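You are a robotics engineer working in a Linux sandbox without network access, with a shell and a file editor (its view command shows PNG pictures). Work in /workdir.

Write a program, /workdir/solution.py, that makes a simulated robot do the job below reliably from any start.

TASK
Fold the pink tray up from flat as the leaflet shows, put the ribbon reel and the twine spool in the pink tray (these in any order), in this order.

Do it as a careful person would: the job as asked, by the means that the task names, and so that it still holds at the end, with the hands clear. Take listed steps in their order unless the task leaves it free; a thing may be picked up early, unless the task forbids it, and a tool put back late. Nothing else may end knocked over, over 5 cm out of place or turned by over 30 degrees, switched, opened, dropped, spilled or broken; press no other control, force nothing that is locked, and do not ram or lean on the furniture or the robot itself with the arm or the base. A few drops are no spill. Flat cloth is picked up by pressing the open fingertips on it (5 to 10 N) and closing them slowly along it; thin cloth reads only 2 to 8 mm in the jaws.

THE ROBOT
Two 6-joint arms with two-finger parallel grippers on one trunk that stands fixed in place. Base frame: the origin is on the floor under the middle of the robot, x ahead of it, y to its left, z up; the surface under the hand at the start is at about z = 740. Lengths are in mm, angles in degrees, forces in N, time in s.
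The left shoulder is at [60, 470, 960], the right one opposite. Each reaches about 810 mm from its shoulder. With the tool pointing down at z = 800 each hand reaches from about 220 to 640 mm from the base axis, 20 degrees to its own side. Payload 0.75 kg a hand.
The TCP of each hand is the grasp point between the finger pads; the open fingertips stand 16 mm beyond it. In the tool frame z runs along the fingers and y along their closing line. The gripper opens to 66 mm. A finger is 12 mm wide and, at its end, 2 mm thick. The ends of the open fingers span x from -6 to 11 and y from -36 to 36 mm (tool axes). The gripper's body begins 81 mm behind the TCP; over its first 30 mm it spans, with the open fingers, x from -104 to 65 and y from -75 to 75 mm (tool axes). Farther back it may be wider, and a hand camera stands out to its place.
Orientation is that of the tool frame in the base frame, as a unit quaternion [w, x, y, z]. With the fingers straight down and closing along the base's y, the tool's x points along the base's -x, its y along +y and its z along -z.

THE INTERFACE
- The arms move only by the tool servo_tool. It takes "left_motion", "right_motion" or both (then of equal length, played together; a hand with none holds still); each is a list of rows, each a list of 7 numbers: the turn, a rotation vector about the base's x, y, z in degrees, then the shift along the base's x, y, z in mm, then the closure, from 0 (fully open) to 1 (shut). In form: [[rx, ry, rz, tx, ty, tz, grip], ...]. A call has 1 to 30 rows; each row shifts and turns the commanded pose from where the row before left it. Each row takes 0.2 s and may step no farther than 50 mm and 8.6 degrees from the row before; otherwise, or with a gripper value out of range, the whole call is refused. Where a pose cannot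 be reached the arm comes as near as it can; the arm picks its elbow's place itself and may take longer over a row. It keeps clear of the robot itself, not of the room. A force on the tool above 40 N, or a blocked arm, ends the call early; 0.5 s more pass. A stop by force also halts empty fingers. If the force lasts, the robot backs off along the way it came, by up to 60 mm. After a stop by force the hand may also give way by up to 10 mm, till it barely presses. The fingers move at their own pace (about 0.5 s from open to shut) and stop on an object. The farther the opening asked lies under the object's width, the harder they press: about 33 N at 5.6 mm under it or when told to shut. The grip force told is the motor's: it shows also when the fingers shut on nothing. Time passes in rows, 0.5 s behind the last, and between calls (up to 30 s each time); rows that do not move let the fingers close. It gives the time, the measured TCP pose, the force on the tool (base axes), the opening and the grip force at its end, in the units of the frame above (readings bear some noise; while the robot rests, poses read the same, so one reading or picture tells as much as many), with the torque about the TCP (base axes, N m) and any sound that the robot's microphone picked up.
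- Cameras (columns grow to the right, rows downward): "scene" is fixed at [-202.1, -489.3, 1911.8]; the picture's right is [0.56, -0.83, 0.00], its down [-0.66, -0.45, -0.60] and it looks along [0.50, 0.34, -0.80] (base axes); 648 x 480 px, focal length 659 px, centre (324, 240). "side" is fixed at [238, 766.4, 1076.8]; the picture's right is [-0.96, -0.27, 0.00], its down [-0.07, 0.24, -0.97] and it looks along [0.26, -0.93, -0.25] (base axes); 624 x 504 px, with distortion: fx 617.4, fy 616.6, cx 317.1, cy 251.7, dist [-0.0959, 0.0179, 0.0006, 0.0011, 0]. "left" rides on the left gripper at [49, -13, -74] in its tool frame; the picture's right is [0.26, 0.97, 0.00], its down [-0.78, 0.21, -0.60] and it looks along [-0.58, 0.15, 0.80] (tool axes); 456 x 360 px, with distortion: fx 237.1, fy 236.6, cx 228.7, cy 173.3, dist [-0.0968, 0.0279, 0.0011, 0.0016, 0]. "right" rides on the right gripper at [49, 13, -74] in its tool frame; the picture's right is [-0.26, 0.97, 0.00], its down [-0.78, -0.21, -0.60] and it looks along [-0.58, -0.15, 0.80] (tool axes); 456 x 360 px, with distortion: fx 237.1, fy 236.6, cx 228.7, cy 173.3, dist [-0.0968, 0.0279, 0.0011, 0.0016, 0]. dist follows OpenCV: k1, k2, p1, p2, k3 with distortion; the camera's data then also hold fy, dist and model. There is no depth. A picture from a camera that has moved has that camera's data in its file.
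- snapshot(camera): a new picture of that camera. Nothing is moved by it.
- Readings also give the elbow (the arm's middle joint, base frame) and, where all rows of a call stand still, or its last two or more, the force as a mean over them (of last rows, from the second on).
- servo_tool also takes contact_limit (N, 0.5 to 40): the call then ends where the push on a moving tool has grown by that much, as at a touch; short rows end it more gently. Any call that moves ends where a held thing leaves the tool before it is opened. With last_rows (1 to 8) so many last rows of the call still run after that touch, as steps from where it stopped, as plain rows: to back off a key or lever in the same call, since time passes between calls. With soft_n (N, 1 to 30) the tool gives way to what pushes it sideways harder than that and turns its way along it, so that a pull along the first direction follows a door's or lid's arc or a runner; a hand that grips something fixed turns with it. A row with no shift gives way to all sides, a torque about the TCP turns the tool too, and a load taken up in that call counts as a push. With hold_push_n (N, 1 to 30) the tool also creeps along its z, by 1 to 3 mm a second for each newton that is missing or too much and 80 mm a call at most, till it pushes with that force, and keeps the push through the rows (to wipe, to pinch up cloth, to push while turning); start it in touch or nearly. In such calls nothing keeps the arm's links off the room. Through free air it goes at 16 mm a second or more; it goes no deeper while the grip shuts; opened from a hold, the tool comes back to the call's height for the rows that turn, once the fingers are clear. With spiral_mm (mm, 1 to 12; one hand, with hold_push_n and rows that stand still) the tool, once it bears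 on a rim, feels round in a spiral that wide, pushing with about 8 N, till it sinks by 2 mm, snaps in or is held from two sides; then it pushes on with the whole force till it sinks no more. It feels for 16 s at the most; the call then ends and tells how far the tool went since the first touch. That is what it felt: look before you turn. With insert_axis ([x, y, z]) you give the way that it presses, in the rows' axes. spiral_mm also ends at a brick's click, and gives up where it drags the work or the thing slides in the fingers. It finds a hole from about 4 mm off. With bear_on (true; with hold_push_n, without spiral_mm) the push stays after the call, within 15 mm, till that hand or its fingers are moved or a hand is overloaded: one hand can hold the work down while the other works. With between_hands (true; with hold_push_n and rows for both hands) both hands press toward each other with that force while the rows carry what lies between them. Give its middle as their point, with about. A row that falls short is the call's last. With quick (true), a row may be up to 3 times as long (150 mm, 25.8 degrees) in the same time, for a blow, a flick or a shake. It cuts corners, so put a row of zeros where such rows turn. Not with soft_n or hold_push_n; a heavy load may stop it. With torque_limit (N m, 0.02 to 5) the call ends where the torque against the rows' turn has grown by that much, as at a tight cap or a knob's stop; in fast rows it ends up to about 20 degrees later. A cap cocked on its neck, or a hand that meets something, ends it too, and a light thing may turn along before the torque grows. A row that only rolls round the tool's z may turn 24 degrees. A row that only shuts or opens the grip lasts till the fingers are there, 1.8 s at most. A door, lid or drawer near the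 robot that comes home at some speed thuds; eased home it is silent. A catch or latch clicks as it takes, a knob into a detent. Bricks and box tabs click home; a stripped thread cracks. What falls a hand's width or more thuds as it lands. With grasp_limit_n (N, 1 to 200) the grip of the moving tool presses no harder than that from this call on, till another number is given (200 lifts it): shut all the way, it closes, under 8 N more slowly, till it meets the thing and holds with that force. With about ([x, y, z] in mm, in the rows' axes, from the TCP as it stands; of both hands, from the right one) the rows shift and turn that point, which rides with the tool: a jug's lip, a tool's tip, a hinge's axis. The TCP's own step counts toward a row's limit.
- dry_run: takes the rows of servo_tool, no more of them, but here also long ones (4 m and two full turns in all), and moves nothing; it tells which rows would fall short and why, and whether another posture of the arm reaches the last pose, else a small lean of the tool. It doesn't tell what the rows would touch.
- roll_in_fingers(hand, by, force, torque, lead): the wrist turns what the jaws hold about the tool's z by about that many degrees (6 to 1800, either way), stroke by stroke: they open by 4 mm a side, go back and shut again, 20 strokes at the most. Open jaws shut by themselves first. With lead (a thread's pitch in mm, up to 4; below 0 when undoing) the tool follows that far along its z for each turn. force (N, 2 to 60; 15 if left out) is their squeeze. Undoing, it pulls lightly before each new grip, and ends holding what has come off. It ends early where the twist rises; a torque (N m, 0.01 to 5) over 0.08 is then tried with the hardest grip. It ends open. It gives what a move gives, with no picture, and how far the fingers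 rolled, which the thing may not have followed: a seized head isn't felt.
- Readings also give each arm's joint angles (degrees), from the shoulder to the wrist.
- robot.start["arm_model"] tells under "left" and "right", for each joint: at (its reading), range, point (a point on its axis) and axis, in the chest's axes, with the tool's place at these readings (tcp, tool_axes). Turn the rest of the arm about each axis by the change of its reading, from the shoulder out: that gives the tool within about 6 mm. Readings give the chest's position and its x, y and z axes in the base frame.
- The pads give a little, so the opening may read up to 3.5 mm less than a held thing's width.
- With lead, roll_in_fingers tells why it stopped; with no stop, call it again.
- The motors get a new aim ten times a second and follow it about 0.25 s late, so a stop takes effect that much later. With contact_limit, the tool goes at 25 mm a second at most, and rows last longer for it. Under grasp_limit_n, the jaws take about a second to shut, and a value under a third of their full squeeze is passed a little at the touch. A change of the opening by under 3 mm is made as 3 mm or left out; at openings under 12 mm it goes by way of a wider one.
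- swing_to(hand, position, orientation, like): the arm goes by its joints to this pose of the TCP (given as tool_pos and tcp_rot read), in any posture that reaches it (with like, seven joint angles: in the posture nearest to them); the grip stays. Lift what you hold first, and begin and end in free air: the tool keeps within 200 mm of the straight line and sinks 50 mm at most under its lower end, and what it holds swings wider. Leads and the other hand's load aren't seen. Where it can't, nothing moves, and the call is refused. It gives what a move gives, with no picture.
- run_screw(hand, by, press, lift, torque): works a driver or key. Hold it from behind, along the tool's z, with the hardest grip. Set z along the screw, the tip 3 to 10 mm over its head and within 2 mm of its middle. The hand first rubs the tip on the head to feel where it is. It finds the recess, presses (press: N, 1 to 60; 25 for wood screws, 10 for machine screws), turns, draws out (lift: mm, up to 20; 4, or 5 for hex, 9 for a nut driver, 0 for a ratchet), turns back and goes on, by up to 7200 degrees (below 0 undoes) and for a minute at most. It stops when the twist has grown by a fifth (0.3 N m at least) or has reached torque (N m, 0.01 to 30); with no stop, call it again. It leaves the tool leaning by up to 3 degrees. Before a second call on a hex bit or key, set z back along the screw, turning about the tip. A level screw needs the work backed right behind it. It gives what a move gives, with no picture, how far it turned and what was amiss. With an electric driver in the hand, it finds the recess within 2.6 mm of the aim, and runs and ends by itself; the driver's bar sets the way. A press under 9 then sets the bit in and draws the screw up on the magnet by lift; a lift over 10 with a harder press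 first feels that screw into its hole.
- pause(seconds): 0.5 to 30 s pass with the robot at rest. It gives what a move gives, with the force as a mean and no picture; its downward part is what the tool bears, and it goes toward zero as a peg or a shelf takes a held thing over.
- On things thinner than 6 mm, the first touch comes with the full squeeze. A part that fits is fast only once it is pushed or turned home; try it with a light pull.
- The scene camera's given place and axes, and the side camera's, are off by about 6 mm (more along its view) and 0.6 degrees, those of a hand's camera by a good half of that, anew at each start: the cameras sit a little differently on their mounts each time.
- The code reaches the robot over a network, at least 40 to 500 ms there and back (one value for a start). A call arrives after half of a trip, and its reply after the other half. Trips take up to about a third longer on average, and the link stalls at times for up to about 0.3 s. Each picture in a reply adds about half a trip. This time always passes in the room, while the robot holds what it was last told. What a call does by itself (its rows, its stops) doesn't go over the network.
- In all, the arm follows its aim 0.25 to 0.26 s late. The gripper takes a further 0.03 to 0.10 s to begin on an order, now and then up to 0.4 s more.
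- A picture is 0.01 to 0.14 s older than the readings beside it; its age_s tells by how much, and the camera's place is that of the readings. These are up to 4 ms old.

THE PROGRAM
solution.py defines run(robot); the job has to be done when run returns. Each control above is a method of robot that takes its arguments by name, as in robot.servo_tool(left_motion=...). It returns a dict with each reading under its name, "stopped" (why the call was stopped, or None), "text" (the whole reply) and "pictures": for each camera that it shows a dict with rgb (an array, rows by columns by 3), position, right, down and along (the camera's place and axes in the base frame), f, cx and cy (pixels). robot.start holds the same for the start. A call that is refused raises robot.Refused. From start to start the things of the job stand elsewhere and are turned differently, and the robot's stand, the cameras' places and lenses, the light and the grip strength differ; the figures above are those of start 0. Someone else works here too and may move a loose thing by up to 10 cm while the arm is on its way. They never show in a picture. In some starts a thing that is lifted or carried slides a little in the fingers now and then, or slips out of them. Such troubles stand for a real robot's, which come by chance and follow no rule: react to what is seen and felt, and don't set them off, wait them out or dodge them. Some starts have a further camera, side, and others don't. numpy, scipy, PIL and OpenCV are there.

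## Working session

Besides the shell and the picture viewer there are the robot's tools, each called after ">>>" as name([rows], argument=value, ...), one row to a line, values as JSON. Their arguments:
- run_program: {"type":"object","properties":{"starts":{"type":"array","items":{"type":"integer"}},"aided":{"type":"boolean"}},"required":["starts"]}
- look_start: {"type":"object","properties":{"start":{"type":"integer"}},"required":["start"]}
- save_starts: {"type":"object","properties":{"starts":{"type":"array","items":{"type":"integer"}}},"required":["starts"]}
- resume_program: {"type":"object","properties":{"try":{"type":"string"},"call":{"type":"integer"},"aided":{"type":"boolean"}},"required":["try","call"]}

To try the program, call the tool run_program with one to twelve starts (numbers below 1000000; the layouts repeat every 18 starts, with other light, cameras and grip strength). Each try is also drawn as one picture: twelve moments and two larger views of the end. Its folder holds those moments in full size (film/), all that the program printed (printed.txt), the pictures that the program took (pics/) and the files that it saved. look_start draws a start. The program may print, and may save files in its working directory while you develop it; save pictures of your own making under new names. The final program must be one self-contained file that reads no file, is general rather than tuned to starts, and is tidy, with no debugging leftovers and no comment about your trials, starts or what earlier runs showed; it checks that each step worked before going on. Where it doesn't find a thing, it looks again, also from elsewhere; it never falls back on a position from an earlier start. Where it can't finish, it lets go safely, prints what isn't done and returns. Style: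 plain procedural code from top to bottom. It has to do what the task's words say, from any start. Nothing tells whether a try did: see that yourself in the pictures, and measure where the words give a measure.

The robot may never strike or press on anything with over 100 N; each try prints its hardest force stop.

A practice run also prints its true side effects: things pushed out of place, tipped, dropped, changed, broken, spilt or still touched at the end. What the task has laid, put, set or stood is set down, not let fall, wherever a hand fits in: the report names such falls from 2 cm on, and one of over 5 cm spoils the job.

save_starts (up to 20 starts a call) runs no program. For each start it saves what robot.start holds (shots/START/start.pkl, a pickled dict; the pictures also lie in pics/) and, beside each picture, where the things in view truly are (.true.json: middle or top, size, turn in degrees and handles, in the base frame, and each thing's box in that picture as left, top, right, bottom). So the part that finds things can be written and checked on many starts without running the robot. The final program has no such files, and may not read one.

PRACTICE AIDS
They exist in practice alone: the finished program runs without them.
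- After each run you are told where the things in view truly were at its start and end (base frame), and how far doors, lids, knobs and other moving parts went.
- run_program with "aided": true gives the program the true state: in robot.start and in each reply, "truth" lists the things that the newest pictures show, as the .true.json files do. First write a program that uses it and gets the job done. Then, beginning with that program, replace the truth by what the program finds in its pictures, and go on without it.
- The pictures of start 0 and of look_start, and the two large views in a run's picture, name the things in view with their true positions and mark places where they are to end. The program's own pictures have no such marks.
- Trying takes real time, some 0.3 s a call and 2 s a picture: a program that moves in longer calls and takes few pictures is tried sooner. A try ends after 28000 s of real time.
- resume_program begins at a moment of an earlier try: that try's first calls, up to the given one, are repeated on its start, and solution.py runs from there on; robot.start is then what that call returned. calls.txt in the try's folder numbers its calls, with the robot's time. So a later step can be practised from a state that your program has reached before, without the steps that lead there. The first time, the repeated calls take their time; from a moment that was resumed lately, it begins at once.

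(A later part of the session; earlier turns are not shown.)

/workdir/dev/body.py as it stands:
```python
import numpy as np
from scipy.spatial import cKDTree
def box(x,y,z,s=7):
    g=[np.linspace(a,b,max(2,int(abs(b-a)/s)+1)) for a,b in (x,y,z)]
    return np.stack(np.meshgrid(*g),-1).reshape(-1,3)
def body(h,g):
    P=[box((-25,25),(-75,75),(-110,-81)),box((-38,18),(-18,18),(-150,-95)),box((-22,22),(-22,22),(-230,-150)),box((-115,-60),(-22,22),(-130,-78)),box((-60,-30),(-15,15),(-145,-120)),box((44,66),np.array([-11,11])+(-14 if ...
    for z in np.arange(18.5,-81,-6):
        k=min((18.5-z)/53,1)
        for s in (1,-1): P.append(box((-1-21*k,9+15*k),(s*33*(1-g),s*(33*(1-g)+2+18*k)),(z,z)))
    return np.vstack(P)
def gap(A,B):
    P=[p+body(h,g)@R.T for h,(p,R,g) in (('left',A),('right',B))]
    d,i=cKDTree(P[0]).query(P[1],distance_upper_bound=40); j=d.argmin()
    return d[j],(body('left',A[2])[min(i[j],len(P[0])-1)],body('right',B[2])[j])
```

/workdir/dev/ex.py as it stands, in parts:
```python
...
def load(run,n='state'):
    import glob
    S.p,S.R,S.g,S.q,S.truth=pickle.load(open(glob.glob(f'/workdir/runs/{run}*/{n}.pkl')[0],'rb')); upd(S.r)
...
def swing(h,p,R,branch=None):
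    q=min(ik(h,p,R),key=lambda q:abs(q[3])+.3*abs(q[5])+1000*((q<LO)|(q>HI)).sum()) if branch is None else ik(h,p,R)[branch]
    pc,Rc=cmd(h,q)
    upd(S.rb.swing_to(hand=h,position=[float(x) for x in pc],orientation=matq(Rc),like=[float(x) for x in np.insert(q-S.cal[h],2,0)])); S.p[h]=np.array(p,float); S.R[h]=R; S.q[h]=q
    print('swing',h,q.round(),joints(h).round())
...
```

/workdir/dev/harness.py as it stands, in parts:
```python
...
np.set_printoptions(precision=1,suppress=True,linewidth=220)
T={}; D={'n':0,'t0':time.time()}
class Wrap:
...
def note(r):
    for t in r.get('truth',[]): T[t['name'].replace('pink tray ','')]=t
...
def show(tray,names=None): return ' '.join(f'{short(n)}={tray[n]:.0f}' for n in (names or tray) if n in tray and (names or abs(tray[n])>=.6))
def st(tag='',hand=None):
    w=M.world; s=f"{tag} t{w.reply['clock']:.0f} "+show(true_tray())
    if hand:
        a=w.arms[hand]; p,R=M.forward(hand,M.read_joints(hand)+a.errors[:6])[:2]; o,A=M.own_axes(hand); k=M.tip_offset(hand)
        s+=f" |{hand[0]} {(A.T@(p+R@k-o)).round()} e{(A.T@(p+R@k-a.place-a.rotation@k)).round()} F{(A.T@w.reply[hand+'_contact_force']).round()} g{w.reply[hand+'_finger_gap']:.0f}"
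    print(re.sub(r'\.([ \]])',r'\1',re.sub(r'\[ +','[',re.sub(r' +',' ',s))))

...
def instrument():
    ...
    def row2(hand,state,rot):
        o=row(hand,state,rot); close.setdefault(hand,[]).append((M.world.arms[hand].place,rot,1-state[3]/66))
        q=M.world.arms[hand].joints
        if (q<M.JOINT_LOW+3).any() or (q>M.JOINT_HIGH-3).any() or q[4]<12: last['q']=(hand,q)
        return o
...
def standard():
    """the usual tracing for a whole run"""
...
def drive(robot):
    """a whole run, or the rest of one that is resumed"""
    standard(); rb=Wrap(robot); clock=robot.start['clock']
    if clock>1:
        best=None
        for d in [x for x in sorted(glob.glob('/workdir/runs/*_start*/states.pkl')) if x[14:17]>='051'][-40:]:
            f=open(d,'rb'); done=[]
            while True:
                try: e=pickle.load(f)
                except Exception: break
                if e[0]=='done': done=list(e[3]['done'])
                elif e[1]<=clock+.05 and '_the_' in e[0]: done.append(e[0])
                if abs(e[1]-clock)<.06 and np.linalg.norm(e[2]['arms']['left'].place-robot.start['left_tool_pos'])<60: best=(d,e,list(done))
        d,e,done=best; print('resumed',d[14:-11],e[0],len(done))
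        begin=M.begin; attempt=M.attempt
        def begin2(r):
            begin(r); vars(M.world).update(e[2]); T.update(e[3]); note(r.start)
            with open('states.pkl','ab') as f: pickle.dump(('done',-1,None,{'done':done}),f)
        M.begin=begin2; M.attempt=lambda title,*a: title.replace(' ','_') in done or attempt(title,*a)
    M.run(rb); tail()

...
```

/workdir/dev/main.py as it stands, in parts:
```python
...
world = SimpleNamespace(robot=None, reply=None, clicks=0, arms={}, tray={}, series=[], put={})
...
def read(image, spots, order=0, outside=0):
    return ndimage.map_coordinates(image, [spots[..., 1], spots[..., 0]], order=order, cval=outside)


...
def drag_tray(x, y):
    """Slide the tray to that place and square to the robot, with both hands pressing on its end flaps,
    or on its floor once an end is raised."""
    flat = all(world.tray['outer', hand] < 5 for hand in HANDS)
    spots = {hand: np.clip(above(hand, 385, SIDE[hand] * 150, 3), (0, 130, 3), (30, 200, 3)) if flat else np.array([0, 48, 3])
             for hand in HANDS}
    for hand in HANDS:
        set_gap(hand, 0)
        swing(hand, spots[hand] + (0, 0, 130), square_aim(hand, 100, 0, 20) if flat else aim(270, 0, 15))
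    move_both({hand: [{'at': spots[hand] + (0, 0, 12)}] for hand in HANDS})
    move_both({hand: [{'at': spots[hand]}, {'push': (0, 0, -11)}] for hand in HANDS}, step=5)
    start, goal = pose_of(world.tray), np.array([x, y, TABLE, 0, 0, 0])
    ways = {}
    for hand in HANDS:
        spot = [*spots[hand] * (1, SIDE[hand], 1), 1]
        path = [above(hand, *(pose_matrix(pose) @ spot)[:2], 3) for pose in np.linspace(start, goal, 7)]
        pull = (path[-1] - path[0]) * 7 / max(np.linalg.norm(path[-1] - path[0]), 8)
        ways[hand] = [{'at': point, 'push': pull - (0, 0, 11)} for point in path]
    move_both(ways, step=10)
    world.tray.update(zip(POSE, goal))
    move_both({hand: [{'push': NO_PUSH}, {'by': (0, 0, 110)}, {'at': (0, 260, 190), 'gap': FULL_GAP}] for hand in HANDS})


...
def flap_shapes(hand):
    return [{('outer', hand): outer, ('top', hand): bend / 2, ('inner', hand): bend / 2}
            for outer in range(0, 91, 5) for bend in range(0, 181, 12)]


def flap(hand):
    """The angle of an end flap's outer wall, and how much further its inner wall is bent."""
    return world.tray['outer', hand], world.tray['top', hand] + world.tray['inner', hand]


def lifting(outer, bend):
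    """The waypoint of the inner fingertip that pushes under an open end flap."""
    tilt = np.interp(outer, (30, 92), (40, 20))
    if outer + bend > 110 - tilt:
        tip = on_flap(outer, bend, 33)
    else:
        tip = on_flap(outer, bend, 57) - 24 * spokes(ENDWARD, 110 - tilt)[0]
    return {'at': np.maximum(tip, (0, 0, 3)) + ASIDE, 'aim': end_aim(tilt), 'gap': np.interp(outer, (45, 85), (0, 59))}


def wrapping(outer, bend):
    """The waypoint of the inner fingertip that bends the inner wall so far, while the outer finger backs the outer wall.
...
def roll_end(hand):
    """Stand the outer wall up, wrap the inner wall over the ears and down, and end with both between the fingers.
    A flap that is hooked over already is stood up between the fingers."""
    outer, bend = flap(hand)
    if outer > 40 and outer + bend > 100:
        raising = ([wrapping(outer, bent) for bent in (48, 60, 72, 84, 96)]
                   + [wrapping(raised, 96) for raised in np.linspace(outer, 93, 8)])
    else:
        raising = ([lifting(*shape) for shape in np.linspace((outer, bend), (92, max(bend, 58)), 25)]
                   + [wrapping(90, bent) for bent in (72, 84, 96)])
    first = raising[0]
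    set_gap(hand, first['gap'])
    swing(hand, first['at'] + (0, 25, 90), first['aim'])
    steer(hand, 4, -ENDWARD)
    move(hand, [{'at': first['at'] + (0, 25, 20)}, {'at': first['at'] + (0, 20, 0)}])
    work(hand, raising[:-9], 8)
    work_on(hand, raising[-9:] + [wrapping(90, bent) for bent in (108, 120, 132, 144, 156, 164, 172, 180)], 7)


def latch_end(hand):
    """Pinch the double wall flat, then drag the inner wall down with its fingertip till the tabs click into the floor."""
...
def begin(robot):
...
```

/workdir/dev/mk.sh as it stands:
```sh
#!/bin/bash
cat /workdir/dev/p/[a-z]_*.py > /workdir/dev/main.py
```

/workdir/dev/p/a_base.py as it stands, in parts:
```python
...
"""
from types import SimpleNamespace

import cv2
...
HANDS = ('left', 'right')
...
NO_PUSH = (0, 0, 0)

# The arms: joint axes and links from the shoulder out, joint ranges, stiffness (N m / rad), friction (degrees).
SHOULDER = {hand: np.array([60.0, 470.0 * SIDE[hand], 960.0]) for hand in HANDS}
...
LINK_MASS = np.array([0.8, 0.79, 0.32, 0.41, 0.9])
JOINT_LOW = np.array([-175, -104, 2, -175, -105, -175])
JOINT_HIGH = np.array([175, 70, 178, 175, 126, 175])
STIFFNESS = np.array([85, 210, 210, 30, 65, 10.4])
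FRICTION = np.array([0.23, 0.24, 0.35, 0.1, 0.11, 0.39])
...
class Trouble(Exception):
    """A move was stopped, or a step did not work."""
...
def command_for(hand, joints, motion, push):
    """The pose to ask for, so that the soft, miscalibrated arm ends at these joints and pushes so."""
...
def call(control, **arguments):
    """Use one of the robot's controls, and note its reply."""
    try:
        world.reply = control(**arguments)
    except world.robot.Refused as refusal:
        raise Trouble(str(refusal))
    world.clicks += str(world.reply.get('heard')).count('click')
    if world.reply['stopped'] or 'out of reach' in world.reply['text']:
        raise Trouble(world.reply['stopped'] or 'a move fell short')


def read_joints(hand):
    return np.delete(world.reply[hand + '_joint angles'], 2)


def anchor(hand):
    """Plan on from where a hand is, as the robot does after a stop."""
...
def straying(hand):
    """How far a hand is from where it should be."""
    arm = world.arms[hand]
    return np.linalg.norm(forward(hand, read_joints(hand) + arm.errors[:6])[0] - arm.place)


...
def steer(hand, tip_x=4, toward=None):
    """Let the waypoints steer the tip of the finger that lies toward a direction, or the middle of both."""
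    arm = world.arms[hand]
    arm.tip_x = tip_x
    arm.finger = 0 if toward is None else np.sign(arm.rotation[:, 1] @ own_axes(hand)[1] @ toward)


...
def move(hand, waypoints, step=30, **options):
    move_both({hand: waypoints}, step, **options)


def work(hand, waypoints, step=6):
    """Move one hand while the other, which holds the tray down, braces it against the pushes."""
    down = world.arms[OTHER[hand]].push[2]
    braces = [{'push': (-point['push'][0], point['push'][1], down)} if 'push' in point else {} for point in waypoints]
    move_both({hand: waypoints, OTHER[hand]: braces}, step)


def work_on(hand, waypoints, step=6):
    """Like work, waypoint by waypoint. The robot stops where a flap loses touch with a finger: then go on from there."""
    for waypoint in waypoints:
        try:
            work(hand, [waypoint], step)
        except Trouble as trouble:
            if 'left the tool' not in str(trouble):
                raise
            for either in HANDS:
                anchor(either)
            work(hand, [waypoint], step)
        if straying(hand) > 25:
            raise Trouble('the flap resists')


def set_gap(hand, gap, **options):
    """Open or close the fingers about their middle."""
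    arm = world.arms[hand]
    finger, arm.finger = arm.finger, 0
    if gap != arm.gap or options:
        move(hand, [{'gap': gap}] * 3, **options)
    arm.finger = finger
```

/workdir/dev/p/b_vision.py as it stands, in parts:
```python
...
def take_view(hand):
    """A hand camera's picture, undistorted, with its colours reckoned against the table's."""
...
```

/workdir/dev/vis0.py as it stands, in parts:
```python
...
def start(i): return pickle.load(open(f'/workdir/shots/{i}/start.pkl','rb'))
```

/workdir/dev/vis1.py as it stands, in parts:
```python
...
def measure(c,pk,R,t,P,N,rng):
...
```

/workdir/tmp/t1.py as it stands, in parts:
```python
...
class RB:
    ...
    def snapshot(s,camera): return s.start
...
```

View /workdir/runs/062_start12/film.png

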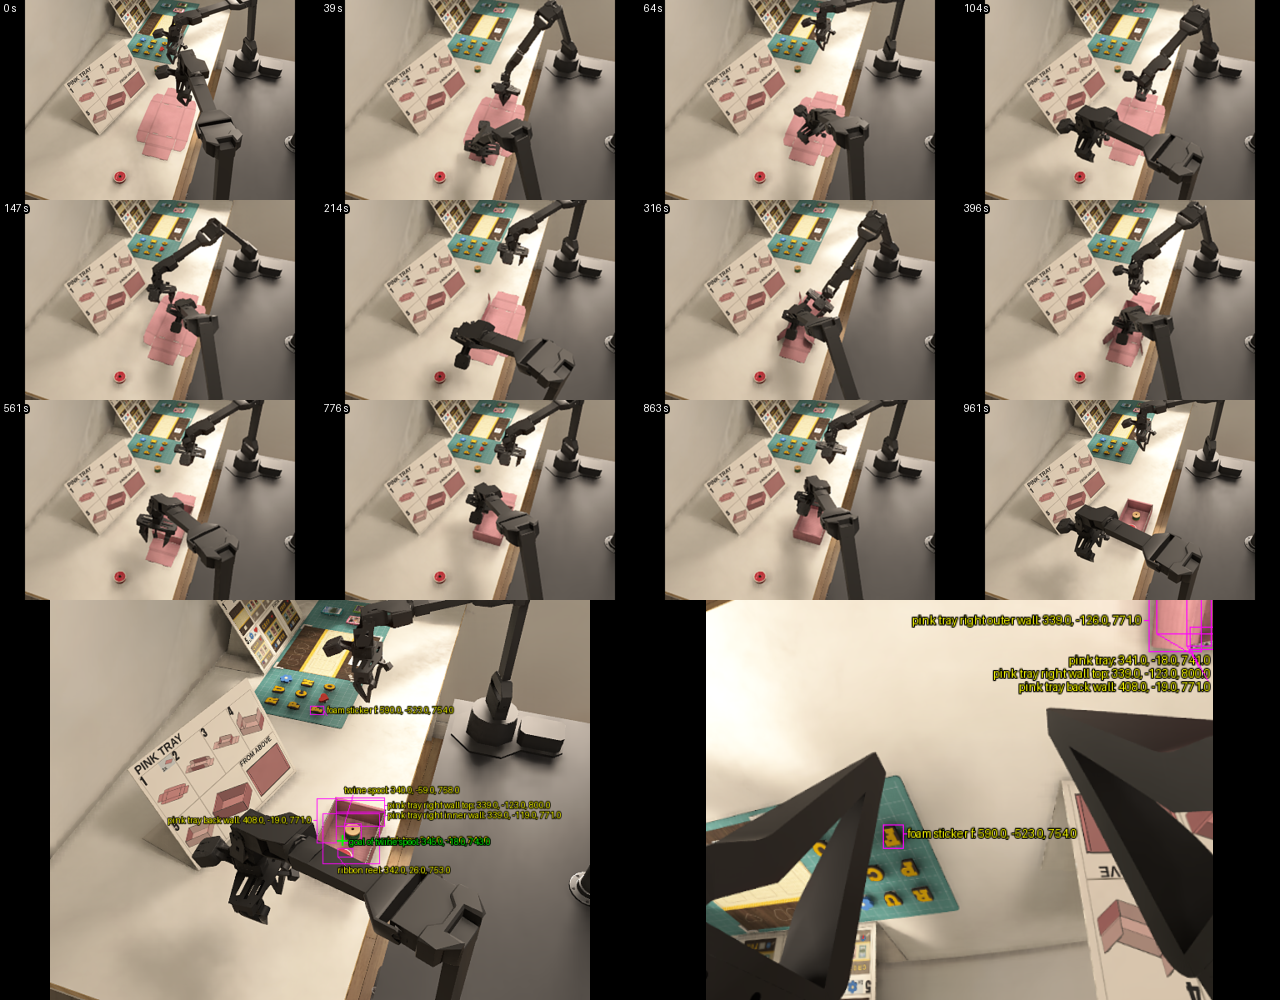

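```bash
cd /workdir && grep -n "snapshot" runs/062_start105/calls.txt | sed -n 56,60p; cat >> dev/harness.py <<'EOF'

def from_view(robot,run,n):
    """state at the snapshot n of a run; gives the wrapped robot"""
    standard(); rb=Wrap(robot); d=pickle.load(open(f'/workdir/runs/{run}/v{n:03d}.pkl','rb'))
    M.begin(rb); M.world.arms=d['arms']; M.world.tray=d['tray']; T.update(d['truth']); note(robot.start)
    return rb
EOF
cat > solution.py <<'EOF'
import sys; sys.path.insert(0,'/workdir/dev')
from harness import *
def run(robot):
    rb=from_view(robot,'062_start12',57); hand='right'
    M.world.tray,q=M.measure(M.take_view(hand),M.world.tray,[M.flap_shapes(hand)])
    call=M.call
    def call2(c,**k):
        try: call(c,**k)
        finally:
            st('',hand); st('','left')
            if M.world.reply['stopped']: print(M.world.reply['text'])
    M.call=call2
    outer,bend=M.flap(hand); print(outer,bend)
    raising=[M.lifting(*shape) for shape in np.linspace((outer, bend), (92, max(bend, 58)), 25)]
    first=raising[0]
    M.set_gap(hand, first['gap'])
    M.swing(hand, first['at'] + (0, 25, 90), first['aim'])
    M.steer(hand, 4, -M.ENDWARD)
    M.move(hand, [{'at': first['at'] + (0, 25, 20)}, {'at': first['at'] + (0, 20, 0)}])
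    try:
        M.work(hand, raising[:-6], 8)
    except M.Trouble as t: print(t)
    for c in ('scene','left','right'): robot.snapshot(camera=c)
EOF
```

```text
330:330 723.6 s snapshot
332:332 726.4 s snapshot
343:343 750.4 s snapshot
375:375 801.3 s snapshot
378:378 806.7 s snapshot
```

>>> resume_program(try="062_start12", call=332, aided=true)

```text
start 12: the program crashed; ended at 743 s after 0 calls; force stops 0; side effects: ct box is still touched; picture: runs/063_start12/film.png
truly, at the start (base frame, mm): pink tray middle [377.0, -37.0, 741.0], turned -88.0 degrees; ribbon reel middle [474.0, 338.0, 750.0], turned -85.0 degrees; pink tray inside top [381.0, -37.0, 743.0], turned -88.0 degrees; twine spool middle [550.0, -386.0, 755.0], turned 77.0 degrees; pink tray right inner wall middle [384.0, -239.0, 741.0], turned to 0.0 degrees (shut 90.0, open 0.0); pink tray right wall top middle [383.0, -207.0, 741.0], turned to 0.0 degrees (shut 90.0, open 0.0); pink tray right outer wall middle [382.0, -174.0, 741.0], turned to 0.0 degrees (shut 90.0, open 0.0); pink tray right back ear middle [476.0, -168.0, 741.0], turned to 0.0 degrees (shut 90.0, open 0.0); pink tray right front ear middle [287.0, -175.0, 741.0], turned to 0.0 degrees (shut 90.0, open 0.0); pink tray back wall middle [473.0, -34.0, 741.0], turned to 0.0 degrees (shut 90.0, open 0.0); pink tray left front ear middle [278.0, 94.0, 741.0], turned to 0.0 degrees (shut 90.0, open 0.0); pink tray front wall middle [281.0, -40.0, 741.0], turned to 0.0 degrees (shut 90.0, open 0.0); pink tray left outer wall middle [372.0, 100.0, 741.0], turned to 0.0 degrees (shut 90.0, open 0.0); pink tray left wall top middle [371.0, 133.0, 741.0], turned to 0.0 degrees (shut 90.0, open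 0.0); pink tray left inner wall middle [370.0, 165.0, 741.0], turned to 0.0 degrees (shut 90.0, open 0.0); card tray leaflet middle [703.0, -66.0, 873.0], turned -104.0 degrees
truly, at the end (base frame, mm): pink tray middle [340.0, -12.0, 741.0], turned -92.0 degrees; ribbon reel middle [474.0, 338.0, 750.0], turned -85.0 degrees; pink tray inside top [344.0, -12.0, 743.0], turned -92.0 degrees; twine spool middle [550.0, -386.0, 755.0], turned 77.0 degrees; pink tray left back ear middle [379.0, 92.0, 769.0], turned to 89.6 degrees (shut 90.0, open 0.0); pink tray left inner wall middle [342.0, 90.0, 771.0], turned to 88.7 degrees (shut 90.0, open 0.0); pink tray left outer wall middle [343.0, 97.0, 771.0], turned to 89.5 degrees (shut 90.0, open 0.0); pink tray back wall middle [406.0, -13.0, 771.0], turned to 91.0 degrees (shut 90.0, open 0.0); pink tray left wall top middle [343.0, 94.0, 799.0], turned to 90.6 degrees (shut 90.0, open 0.0); pink tray left front ear middle [305.0, 94.0, 770.0], turned to 89.6 degrees (shut 90.0, open 0.0); pink tray right inner wall middle [334.0, -212.0, 756.0], turned to 0.0 degrees (shut 90.0, open 0.0); pink tray right wall top middle [335.0, -181.0, 751.0], turned to -0.3 degrees (shut 90.0, open 0.0); pink tray front wall middle [273.0, -10.0, 771.0], turned to 88.8 degrees (shut 90.0, open 0.0); pink tray right front ear middle [299.0, -117.0, 770.0], turned to 87.5 degrees (shut 90.0, open 0.0); pink tray right outer wall middle [336.0, -149.0, 746.0], turned to 9.3 degrees (shut 90.0, open 0.0); pink tray right back ear middle [373.0, -118.0, 769.0], turned to 88.9 degrees (shut 90.0, open 0.0)
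truly, parts that move: pink tray right inner wall turns from 90 (shut) to 0 (open) degrees: 0 at the start, 0 to 12 on the way, 0 at the end; pink tray right wall top turns from 90 (shut) to 0 (open) degrees: 0 at the start, -0.3 to 13 on the way, -0.3 at the end; pink tray right outer wall turns from 90 (shut) to 0 (open) degrees: 0 at the start, 0 to 33.7 on the way, 9.3 at the end; pink tray right back ear turns from 90 (shut) to 0 (open) degrees: 0 at the start, -53.9 to 149.3 on the way, 88.9 at the end; pink tray right front ear turns from 90 (shut) to 0 (open) degrees: 0 at the start, -47.4 to 147 on the way, 87.5 at the end; pink tray back wall turns from 90 (shut) to 0 (open) degrees: 0 at the start, 0 to 153.4 on the way, 91 at the end; pink tray left front ear turns from 90 (shut) to 0 (open) degrees: 0 at the start, -47.4 to 150.8 on the way, 89.6 at the end; pink tray front wall turns from 90 (shut) to 0 (open) degrees: 0 at the start, 0 to 151.5 on the way, 88.8 at the end
Traceback (most recent call last):
  File "solution.py", line 4, in run
    rb=from_view(robot,'062_start12',57); hand='right'
  File "/workdir/dev/harness.py", line 154, in from_view
    standard(); rb=Wrap(robot); d=pickle.load(open(f'/workdir/runs/{run}/v{n:03d}.pkl','rb'))
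                                              ~~~~^^^^^^^^^^^^^^^^^^^^^^^^^^^^^^^^^^^^^^^^^^
FileNotFoundError: [Errno 2] No such file or directory: '/workdir/runs/062_start12/v057.pkl'
```

```bash
cd /workdir; ls runs/062_start12 runs/062_start105 runs/062_start16 | tr '\n' ' '; df -h /workdir | tail -1; du -sh /workdir
```

```text
runs/062_start105: calls.txt film.png printed.txt solution.py v001.pkl v002.pkl v003.pkl v004.pkl v005.pkl v006.pkl v007.pkl v008.pkl v009.pkl v010.pkl v011.pkl v012.pkl v013.pkl v014.pkl v015.pkl v016.pkl v017.pkl v018.pkl v019.pkl  runs/062_start12: calls.txt film.png printed.txt solution.py v001.pkl v002.pkl v003.pkl v004.pkl v005.pkl v006.pkl v007.pkl v008.pkl v009.pkl v010.pkl v011.pkl v012.pkl v013.pkl v014.pkl v015.pkl v016.pkl v017.pkl v018.pkl v019.pkl v020.pkl v021.pkl v022.pkl v023.pkl v024.pkl v025.pkl v026.pkl v027.pkl v028.pkl v029.pkl v030.pkl v031.pkl v032.pkl v033.pkl v034.pkl v041.pkl v042.pkl v043.pkl v045.pkl v046.pkl v052.pkl v053.pkl  runs/062_start16: calls.txt film.png printed.txt solution.py v001.pkl v002.pkl v003.pkl v004.pkl v005.pkl v006.pkl v007.pkl v008.pkl v009.pkl v010.pkl v011.pkl v012.pkl v013.pkl v014.pkl v015.pkl v016.pkl v017.pkl v018.pkl v019.pkl v020.pkl v021.pkl v022.pkl v023.pkl v024.pkl v025.pkl v026.pkl v027.pkl v028.pkl v029.pkl v030.pkl v031.pkl v032.pkl v033.pkl v047.pkl v054.pkl v056.pkl v063.pkl v064.pkl v065.pkl v066.pkl v070.pkl v071.pkl v072.pkl v073.pkl /dev/vda        252G  4.3G   77G   6% /
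2.9G	/workdir
```

```bash
cd /workdir && cat > solution.py <<'EOF'
import sys; sys.path.insert(0,'/workdir/dev')
from harness import *
def run(robot):
    rb=from_view(robot,'062_start12',53); hand='right'
    w=M.world
    for h in M.HANDS: M.anchor(h)
    a=w.arms['left']; a.gap=0; a.push=np.array([0,0,-14.]); a.sent=M.command_for('left',a.joints,np.zeros(6),a.push); w.arms['right'].gap=66
    w.tray.update({n:90 for n in M.HINGES}); w.tray.update({('outer','right'):10,('top','right'):-7,('inner','right'):6,'x':351,'y':-11,'yaw':-1})
    M.world.tray,q=M.measure(M.take_view(hand),M.world.tray,[M.flap_shapes(hand)])
    print(show(w.tray),q,w.arms['right'].errors)
    call=M.call
    def call2(c,**k):
        try: call(c,**k)
        finally:
            st('',hand); print('   q',M.read_joints(hand), w.reply['left_contact_force'])
            if M.world.reply['stopped']: print(M.world.reply['text'])
    M.call=call2
    outer,bend=M.flap(hand); print(outer,bend)
    raising=[M.lifting(*shape) for shape in np.linspace((outer, bend), (92, max(bend, 58)), 25)]
    first=raising[0]; print(first)
    M.set_gap(hand, first['gap'])
    M.swing(hand, first['at'] + (0, 25, 90), first['aim'])
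    M.steer(hand, 4, -M.ENDWARD)
    M.move(hand, [{'at': first['at'] + (0, 25, 20)}, {'at': first['at'] + (0, 20, 0)}])
    try:
        M.work(hand, raising[:-6], 8)
    except M.Trouble as t: print(t)
EOF
```

```text
(no output)
```

>>> resume_program(try="062_start12", call=332, aided=true)

```text
start 12: the program ran to its end; ended at 756 s after 6 calls; force stops 0; side effects: ct box is still touched; ct box right inner is still touched; picture: runs/064_start12/film.png
truly, at the start (base frame, mm): pink tray middle [377.0, -37.0, 741.0], turned -88.0 degrees; ribbon reel middle [474.0, 338.0, 750.0], turned -85.0 degrees; pink tray inside top [381.0, -37.0, 743.0], turned -88.0 degrees; twine spool middle [550.0, -386.0, 755.0], turned 77.0 degrees; pink tray right inner wall middle [384.0, -239.0, 741.0], turned to 0.0 degrees (shut 90.0, open 0.0); pink tray right wall top middle [383.0, -207.0, 741.0], turned to 0.0 degrees (shut 90.0, open 0.0); pink tray right outer wall middle [382.0, -174.0, 741.0], turned to 0.0 degrees (shut 90.0, open 0.0); pink tray right back ear middle [476.0, -168.0, 741.0], turned to 0.0 degrees (shut 90.0, open 0.0); pink tray right front ear middle [287.0, -175.0, 741.0], turned to 0.0 degrees (shut 90.0, open 0.0); pink tray back wall middle [473.0, -34.0, 741.0], turned to 0.0 degrees (shut 90.0, open 0.0); pink tray left front ear middle [278.0, 94.0, 741.0], turned to 0.0 degrees (shut 90.0, open 0.0); pink tray front wall middle [281.0, -40.0, 741.0], turned to 0.0 degrees (shut 90.0, open 0.0); pink tray left outer wall middle [372.0, 100.0, 741.0], turned to 0.0 degrees (shut 90.0, open 0.0); pink tray left wall top middle [371.0, 133.0, 741.0], turned to 0.0 degrees (shut 90.0, open 0.0); pink tray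 left inner wall middle [370.0, 165.0, 741.0], turned to 0.0 degrees (shut 90.0, open 0.0); card tray leaflet middle [703.0, -66.0, 873.0], turned -104.0 degrees
truly, at the end (base frame, mm): pink tray middle [340.0, -11.0, 741.0], turned -91.0 degrees; ribbon reel middle [474.0, 338.0, 750.0], turned -85.0 degrees; pink tray inside top [344.0, -11.0, 743.0], turned -91.0 degrees; twine spool middle [550.0, -386.0, 755.0], turned 77.0 degrees; pink tray right inner wall middle [337.0, -123.0, 834.0], turned to 5.5 degrees (shut 90.0, open 0.0); pink tray right wall top middle [337.0, -126.0, 803.0], turned to 6.4 degrees (shut 90.0, open 0.0); pink tray left inner wall middle [342.0, 90.0, 771.0], turned to 88.7 degrees (shut 90.0, open 0.0); pink tray left outer wall middle [343.0, 98.0, 771.0], turned to 89.5 degrees (shut 90.0, open 0.0); pink tray back wall middle [406.0, -13.0, 771.0], turned to 91.0 degrees (shut 90.0, open 0.0); pink tray left wall top middle [343.0, 94.0, 799.0], turned to 90.6 degrees (shut 90.0, open 0.0); pink tray right outer wall middle [337.0, -122.0, 771.0], turned to 83.7 degrees (shut 90.0, open 0.0); pink tray right front ear middle [300.0, -115.0, 770.0], turned to 89.1 degrees (shut 90.0, open 0.0); pink tray right back ear middle [374.0, -117.0, 769.0], turned to 89.3 degrees (shut 90.0, open 0.0); pink tray front wall middle [273.0, -9.0, 771.0], turned to 88.8 degrees (shut 90.0, open 0.0); card tray leaflet middle [703.0, -66.0, 873.0], turned -104.0 degrees; glue parts board middle [695.0, -20.0, 524.0], turned -90.0 degrees
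truly, parts that move: pink tray right inner wall turns from 90 (shut) to 0 (open) degrees: 0 at the start, 0 to 6.2 on the way, 5.5 at the end; pink tray right wall top turns from 90 (shut) to 0 (open) degrees: 0 at the start, -0.3 to 7.2 on the way, 6.4 at the end; pink tray right outer wall turns from 90 (shut) to 0 (open) degrees: 0 at the start, 0 to 83.7 on the way, 83.7 at the end; pink tray right back ear turns from 90 (shut) to 0 (open) degrees: 0 at the start, 0 to 89.3 on the way, 89.3 at the end; pink tray right front ear turns from 90 (shut) to 0 (open) degrees: 0 at the start, 0 to 89.1 on the way, 89.1 at the end; pink tray back wall turns from 90 (shut) to 0 (open) degrees: 0 at the start, 0 to 91 on the way, 91 at the end; pink tray left front ear turns from 90 (shut) to 0 (open) degrees: 0 at the start, 0 to 0 on the way, 0 at the end; pink tray front wall turns from 90 (shut) to 0 (open) degrees: 0 at the start, 0 to 88.8 on the way, 88.8 at the end
x=351 y=-11 z=740 yaw=-1 wf=90 wn=90 oL=90 tL=90 iL=90 efL=90 enL=90 oR=10 tR=-7 iR=6 efR=90 enR=90 1.0683343061147237 [-0.4 -0.2  0.2  1.  -3.7  0.6 -1.9 -1.  -1.8  0.2 -0.3  0.3]
9.782414413983048 -1.1233448034554945
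{'at': array([-12. , 220.6,   3. ]), 'aim': (array([-0., -1.,  0.]), array([-0. , -0.6, -0.8])), 'gap': np.float64(0.0)}
 t745 x=340 y=-12 yaw=-2 iL=89 oL=90 wf=91 tL=91 wn=89 enR=88 oR=9 efR=89 enL=90 efL=90 |r [-37 182 88] e[-1 1 -2] F[1 -1 2] g0
   q [ 44.   13.2 118.2   9.5  46.1  36.4] [1.0, -1.2, 14.2]
 t747 x=340 y=-12 yaw=-2 iL=89 oL=90 wf=91 tL=91 wn=89 enR=87 oR=9 efR=89 enL=90 efL=90 |r [-12 245 93] e[0 -1 0] F[6 -2 -3] g0
   q [ 15.8  10.6 134.4  63.8  46.6 -36.8] [0.3, -2.0, 14.8]
 t749 x=340 y=-12 yaw=-2 iL=89 oL=90 wf=91 tL=91 wn=89 enR=87 oR=9 efR=89 enL=90 efL=90 |r [-12 242 2] e[-0 1 -1] F[-6 5 8] g0
   q [ 16.4  29.1 133.9  85.1  41.5 -63.8] [1.4, -1.2, 14.8]
 t755 x=340 y=-11 yaw=-1 iL=89 oL=90 wf=91 tL=91 iR=6 tR=7 wn=89 enR=88 oR=74 efR=89 enL=90 efL=90 |r [-9 124 96] e[3 12 2] F[-4 7 2] g28
   q [ 37.6  16.8 119.3  43.4  36.5   2.7] [1.6, -1.5, 15.3]
 t756 x=340 y=-11 yaw=-1 iL=89 oL=90 wf=91 tL=91 iR=6 tR=6 wn=89 enR=89 oR=84 efR=89 enL=90 efL=90 |r [-9 114 94] e[3 1 0] F[-5 5 3] g39
   q [ 39.8  17.9 116.5  37.   37.1  10.7] [1.2, -2.7, 15.5]
```

```bash
cd /workdir && grep -n " 6[1-6][0-9]\.[0-9] s" runs/062_start16/calls.txt | cut -d: -f2 | tr '\n' ';'; cat > solution.py <<'EOF'
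import sys; sys.path.insert(0,'/workdir/dev')
from harness import *
def run(robot):
    rb=from_view(robot,'062_start16',54); hand='left'; other='right'
    w=M.world
    for h in M.HANDS: M.anchor(h)
    a=w.arms[other]; a.gap=0; a.push=np.array([0,0,-14.]); a.sent=M.command_for(other,a.joints,np.zeros(6),a.push); w.arms[hand].gap=66
    w.tray.update({n:90 for n in M.HINGES}); w.tray.update({('outer','right'):0,('top','right'):0,('inner','right'):0,('outer','left'):6,('top','left'):2,('inner','left'):5,'x':345,'y':-10,'yaw':-1})
    M.world.tray,q=M.measure(M.take_view(hand),M.world.tray,[M.flap_shapes(hand)])
    call=M.call
    def call2(c,**k):
        try: call(c,**k)
        finally:
            t=M.world.reply['text']
            if 'reach' in t or 'short' in t: st('',hand); print([l for l in t.split('\n') if 'reach' in l or 'short' in l],k)
    M.call=call2
    try:
        M.roll_end(hand); st('rolled',hand); M.latch_end(hand)
    except M.Trouble as t: print(t)
EOF
```

```text
270 610.8 s servo_tool;271 613.2 s servo_tool;272 615.4 s servo_tool;273 616.4 s servo_tool;274 617.4 s swing_to;275 617.5 s snapshot;276 620.3 s servo_tool;277 622.2 s swing_to;278 623.6 s servo_tool;279 630.2 s servo_tool;280 631.0 s servo_tool;281 632.0 s servo_tool;282 632.8 s servo_tool;283 634.0 s servo_tool;284 635.3 s servo_tool;285 636.1 s servo_tool;286 637.1 s servo_tool;287 638.1 s servo_tool;288 639.1 s servo_tool;289 640.1 s servo_tool;290 641.6 s servo_tool;291 642.7 s servo_tool;292 643.7 s servo_tool;293 644.8 s servo_tool;294 645.8 s servo_tool;295 647.0 s servo_tool;296 647.9 s servo_tool;297 648.7 s servo_tool;298 649.9 s servo_tool;299 652.4 s servo_tool;300 653.2 s servo_tool;301 654.5 s servo_tool;302 655.6 s servo_tool;303 656.8 s servo_tool;304 658.6 s servo_tool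;305 662.4 s servo_tool;306 666.0 s servo_tool;307 667.6 s swing_to;308 669.8 s swing_to;
```

>>> resume_program(try="062_start16", call=274, aided=true)

```text
start 16: the program ran to its end; ended at 660 s after 32 calls; force stops 0; side effects: ct box is still touched; picture: runs/065_start16/film.png
truly, at the start (base frame, mm): pink tray middle [433.0, -200.0, 741.0], turned -64.0 degrees; ribbon reel middle [430.0, 251.0, 750.0], turned -81.0 degrees; pink tray inside top [436.0, -199.0, 743.0], turned -64.0 degrees; twine spool middle [428.0, -477.0, 755.0], turned 102.0 degrees; pink tray right front ear middle [407.0, -363.0, 741.0], turned to 0.0 degrees (shut 90.0, open 0.0); pink tray left inner wall middle [345.0, -19.0, 741.0], turned to 0.0 degrees (shut 90.0, open 0.0); pink tray left wall top middle [359.0, -47.0, 741.0], turned to 0.0 degrees (shut 90.0, open 0.0); pink tray left outer wall middle [373.0, -76.0, 741.0], turned to 0.0 degrees (shut 90.0, open 0.0); pink tray right wall top middle [507.0, -353.0, 741.0], turned to 0.0 degrees (shut 90.0, open 0.0); pink tray right outer wall middle [493.0, -324.0, 741.0], turned to 0.0 degrees (shut 90.0, open 0.0); pink tray right inner wall middle [521.0, -382.0, 741.0], turned to 0.0 degrees (shut 90.0, open 0.0); pink tray left front ear middle [289.0, -120.0, 741.0], turned to 0.0 degrees (shut 90.0, open 0.0); pink tray front wall middle [347.0, -242.0, 741.0], turned to 0.0 degrees (shut 90.0, open 0.0); pink tray left back ear middle [459.0, -38.0, 741.0], turned to 0.0 degrees (shut 90.0, open 0.0); pink tray right back ear middle [576.0, -281.0, 741.0], turned to 0.0 degrees (shut 90.0, open 0.0); foam sticker f middle [540.0, -623.0, 754.0], turned -90.0 degrees
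truly, at the end (base frame, mm): pink tray middle [348.0, -12.0, 741.0], turned -90.0 degrees; ribbon reel middle [430.0, 251.0, 750.0], turned -81.0 degrees; pink tray inside top [352.0, -12.0, 743.0], turned -90.0 degrees; twine spool middle [428.0, -477.0, 755.0], turned 102.0 degrees; pink tray left inner wall middle [349.0, 89.0, 773.0], turned to 103.0 degrees (shut 90.0, open 0.0); pink tray left outer wall middle [349.0, 96.0, 771.0], turned to 89.7 degrees (shut 90.0, open 0.0); pink tray left front ear middle [311.0, 93.0, 770.0], turned to 89.6 degrees (shut 90.0, open 0.0); pink tray left wall top middle [349.0, 93.0, 800.0], turned to 76.1 degrees (shut 90.0, open 0.0); pink tray right back ear middle [385.0, -118.0, 769.0], turned to 89.9 degrees (shut 90.0, open 0.0); pink tray left back ear middle [386.0, 92.0, 769.0], turned to 89.6 degrees (shut 90.0, open 0.0); pink tray back wall middle [415.0, -13.0, 771.0], turned to 89.7 degrees (shut 90.0, open 0.0); pink tray right front ear middle [310.0, -118.0, 770.0], turned to 88.2 degrees (shut 90.0, open 0.0); pink tray right outer wall middle [348.0, -150.0, 742.0], turned to 0.6 degrees (shut 90.0, open 0.0); pink tray front wall middle [281.0, -12.0, 771.0], turned to 88.3 degrees (shut 90.0, open 0.0); pink tray right wall top middle [347.0, -182.0, 742.0], turned to 0.1 degrees (shut 90.0, open 0.0); pink tray right inner wall middle [347.0, -214.0, 743.0], turned to -0.0 degrees (shut 90.0, open 0.0)
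truly, parts that move: pink tray right front ear turns from 90 (shut) to 0 (open) degrees: 0 at the start, -53 to 148.1 on the way, 88.2 at the end; pink tray left inner wall turns from 90 (shut) to 0 (open) degrees: 0 at the start, 0 to 111.1 on the way, 103 at the end; pink tray left wall top turns from 90 (shut) to 0 (open) degrees: 0 at the start, -0.2 to 99.9 on the way, 76.1 at the end; pink tray left outer wall turns from 90 (shut) to 0 (open) degrees: 0 at the start, 0 to 90.5 on the way, 89.7 at the end; pink tray right wall top turns from 90 (shut) to 0 (open) degrees: 0 at the start, 0 to 0.2 on the way, 0.1 at the end; pink tray right outer wall turns from 90 (shut) to 0 (open) degrees: 0 at the start, 0 to 0.6 on the way, 0.6 at the end; pink tray right inner wall turns from 90 (shut) to 0 (open) degrees: 0 at the start, 0 to 0 on the way, -0 at the end; pink tray left front ear turns from 90 (shut) to 0 (open) degrees: 0 at the start, -53 to 148.9 on the way, 89.6 at the end
  STOP stopped in row 1 (left hand): the held thing left the tool; the commanded pose is now the measured one
  STOP stopped in row 1 (left hand): the held thing left the tool; the commanded pose is now the measured one
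rolled t651 x=350 y=-10 yaw=-2 efR=90 wf=90 enR=88 iL=104 tL=71 enL=90 wn=89 oL=90 efL=90 |l [-10 98 17] e[2 -2 2] F[0 -7 7] g24
 t660 x=348 y=-12 efR=90 wf=90 enR=88 oR=1 iL=103 tL=76 enL=90 wn=88 oL=90 efL=90 |l [-15 110 21] e[-2 -3 2] F[-2 3 1] g23
["left hand out of reach, approached as far as the arm can: row 1 (row 1: the arm can't take that pose from this posture; short by 0.0 mm and 3.0 degrees)"] {'left_motion': [[0.0, 0.0, 0.0, 0.0, 0.0, 0.0, 0.6439], [0.0, 0.0, 0.0, 0.0, 0.0, 0.0, 0.6439], [0.0, 0.0, 0.0, 0.0, 0.0, 0.0, 0.6439]]}
 latch_end t660 x=348 y=-12 efR=90 wf=90 enR=88 oR=1 iL=103 tL=76 enL=90 wn=88 oL=90 efL=90 |l [-15 110 21] e[-2 -3 2] F[-2 3 1] g23
a move fell short
```

```bash
cd /workdir && cp -r dev/p dev/p062 && python3 - <<'EOF'
import re
def sub(f,a,b,n=1):
    p='dev/p/'+f; s=open(p).read(); assert s.count(a)>=1,(f,a); assert n==0 or s.count(a)==n,(f,a,s.count(a)); open(p,'w').write(s.replace(a,b))
sub('a_base.py','from types import SimpleNamespace\n','import re\nfrom types import SimpleNamespace\n')
sub('a_base.py','''    if world.reply['stopped'] or 'out of reach' in world.reply['text']:
        raise Trouble(world.reply['stopped'] or 'a move fell short')
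''','''    if world.reply['stopped']:
        raise Trouble(world.reply['stopped'])
    for distance, angle in re.findall(r'short by ([\\d.]+) mm and ([\\d.]+) degrees', world.reply['text']):
        if float(distance) > 4 or float(angle) > 6:
            raise Trouble('a move fell short')
''')
s=open('dev/p/a_base.py').read()
i=s.index('def work_on('); j=s.index('def set_gap(')
s=s[:i]+s[j:]+'''

def persist(action, hand, *arguments):
    """Act on a flap. The robot stops wherever the flap loses touch with a finger: then go on from there."""
    for _ in range(4):
        try:
            action(hand, *arguments)
            break
        except Trouble as trouble:
            if 'left the tool' not in str(trouble):
                raise
        for either in HANDS:
            anchor(either)
    if straying(hand) > 25:
        raise Trouble('the flap resists')
'''
s=s.replace('''JOINT_LOW = np.array([-175, -104, 2, -175, -105, -175])
JOINT_HIGH = np.array([175, 70, 178, 175, 126, 175])
''','').replace('joint axes and links from the shoulder out, joint ranges, stiffness (N m / rad), friction (degrees).',"the links from the shoulder out, their masses (kg), the joints' stiffness (N m / rad) and friction (degrees).")
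open('dev/p/a_base.py','w').write(s)
sub('d_fold.py','''    work_on(hand, raising[-9:] + [wrapping(90, bent) for bent in (108, 120, 132, 144, 156, 164, 172, 180)], 7)
''','''    for waypoint in raising[-9:] + [wrapping(90, bent) for bent in (108, 120, 132, 144, 156, 164, 172, 180)]:
        persist(work, hand, [waypoint], 7)
''')
sub('d_fold.py','''            set_gap(hand, 0)
            set_gap(hand, world.reply[hand + '_finger_gap'] + 5)
            work_on(hand, [{'push': (0, force, 0)}, {'push': (0, force, -force)}, {'push': (0, force, -3)}])
    work_on(hand, [{'push': NO_PUSH}])
    set_gap(hand, 38)
    move(hand, [{'by': (0, -25, 70)}])
''','''            persist(set_gap, hand, 0)
            persist(set_gap, hand, world.reply[hand + '_finger_gap'] + 5)
            for down in (0, force, 3):
                persist(work, hand, [{'push': (0, force, -down)}])
    persist(work, hand, [{'push': NO_PUSH}])
    persist(set_gap, hand, 38)
    persist(move, hand, [{'by': (0, -25, 70)}])
''')
sub('d_fold.py','np.maximum(tip, (0, 0, 3))','np.maximum(tip, (0, 0, 5.5))')
h=open('dev/harness.py').read()
h=h.replace('''T={}; D=''','''import builtins
LOW=np.array([-175, -104, 2, -175, -105, -175]); HIGH=np.array([175, 70, 178, 175, 126, 175]); QUIET=[False]
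def print(*a,**k):
    if QUIET[0]:
        with open('log.txt','a') as f: builtins.print(*a,**k,file=f)
    else: builtins.print(*a,**k)
def loud(*a):
    builtins.print(*[str(x)[:150] for x in a])
    if QUIET[0]: print(*a)
T={}; D=''').replace('M.JOINT_LOW','LOW').replace('M.JOINT_HIGH','HIGH')
h=h.replace('''    standard(); rb=Wrap(robot); clock=robot.start['clock']
    if clock>1:''','''    QUIET[0]=True; M.print=loud; standard(); rb=Wrap(robot); clock=robot.start['clock']
    if clock>1:''')
open('dev/harness.py','w').write(h)
EOF
dev/mk.sh; grep -n "work_on" dev/main.py; grep -rhoE "out of reach[^\"]{0,200}" runs/*/printed.txt | sed -E 's/[0-9.]+/N/g' | sort | uniq -c | sort -rn | head
```

```text
      5 out of reach, approached as far as the arm can: row N (row N: the arm would meet the robot's body; short by N mm and N degrees)
      2 out of reach, approached as far as the arm can: row N (row N: joint N at its end (N is at the shoulder); short by N mm and N degrees)']
      1 out of reach, approached as far as the arm can: row N (row N: the arm would meet the other arm; short by N mm and N degrees)']
      1 out of reach, approached as far as the arm can: row N (row N: the arm would None ['stopped', 'text', 'clock', 'left_tool_pos', 'left_tcp_rot', 'left_contact_force', 'left_ft_torque', 'left_finger_gap', 'left_grip
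      1 out of reach, approached as far as the arm can: row N (row N: the arm can't take that pose from this posture; short by N mm and N degrees)
      1 out of reach, approached as far as the arm can', 
```

```bash
cd /workdir && grep -n "spot" runs/062_start16/printed.txt | cut -c1-120; python3 - <<'EOF'
import pickle,glob,numpy as np,cv2,sys
sys.path.insert(0,'dev')
ims=[]
for n in (63,64,65,66,70,71,72,73):
    d=pickle.load(open(f'runs/062_start16/v{n:03d}.pkl','rb')); ims.append(np.asarray(d['pic']['rgb']))
im=np.vstack([np.hstack(ims[:4]),np.hstack(ims[4:])]); im=cv2.resize(im,None,fx=.75,fy=.75,interpolation=cv2.INTER_AREA)
cv2.imwrite('/tmp/a.png',im[...,::-1])
EOF
```

```text
55: spot v64 t875 ribbo None ([430.0, 251.0, 750.0], 0)
56: spot v65 t879 ribbo None ([430.0, 251.0, 750.0], 0)
57: spot v66 t882 ribbo [423. 255.] ([430.0, 251.0, 750.0], 0)
58: spot v67 t886 ribbo [423. 255.] ([430.0, 251.0, 750.0], 0)
59: spot v68 t888 ribbo [423. 255.] ([430.0, 251.0, 750.0], 0)
62: spot v70 t912 ribbo [345.   9.] ([347.0, 6.0, 753.0], 0)
65: spot v72 t920 twine None ([428.0, -477.0, 755.0], 0)
66: spot v73 t923 twine None ([428.0, -477.0, 755.0], 0)
67: spot v74 t926 twine [ 430. -473.] ([428.0, -477.0, 755.0], 0)
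68: spot v75 t930 twine [ 430. -474.] ([428.0, -477.0, 755.0], 0)
69: spot v76 t931 twine [ 430. -474.] ([428.0, -477.0, 755.0], 0)
72: spot v78 t957 twine [346. -74.] ([348.0, -77.0, 758.0], 0)
75: spot v80 t965 ribbo [345.   9.] ([347.0, 6.0, 753.0], 0)
```

View /tmp/a.png

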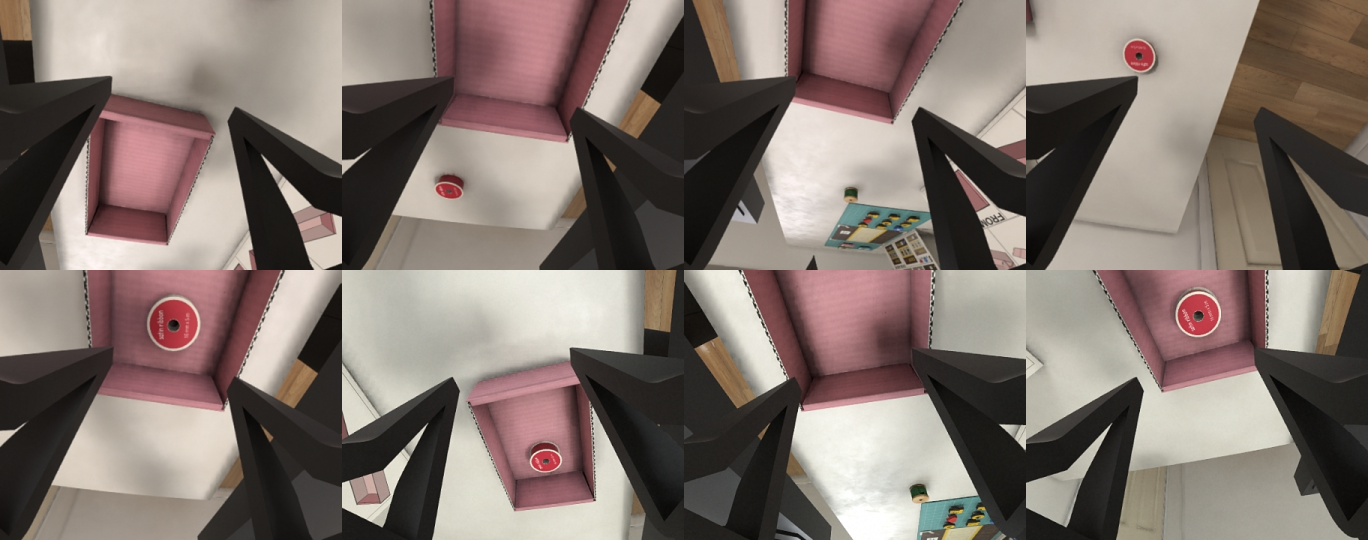

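```bash
cd /workdir && dev/mk.sh && cp dev/main.py solution.py && python3 -c "import runpy; runpy.run_path('solution.py')"
```

```text
(no output)
```

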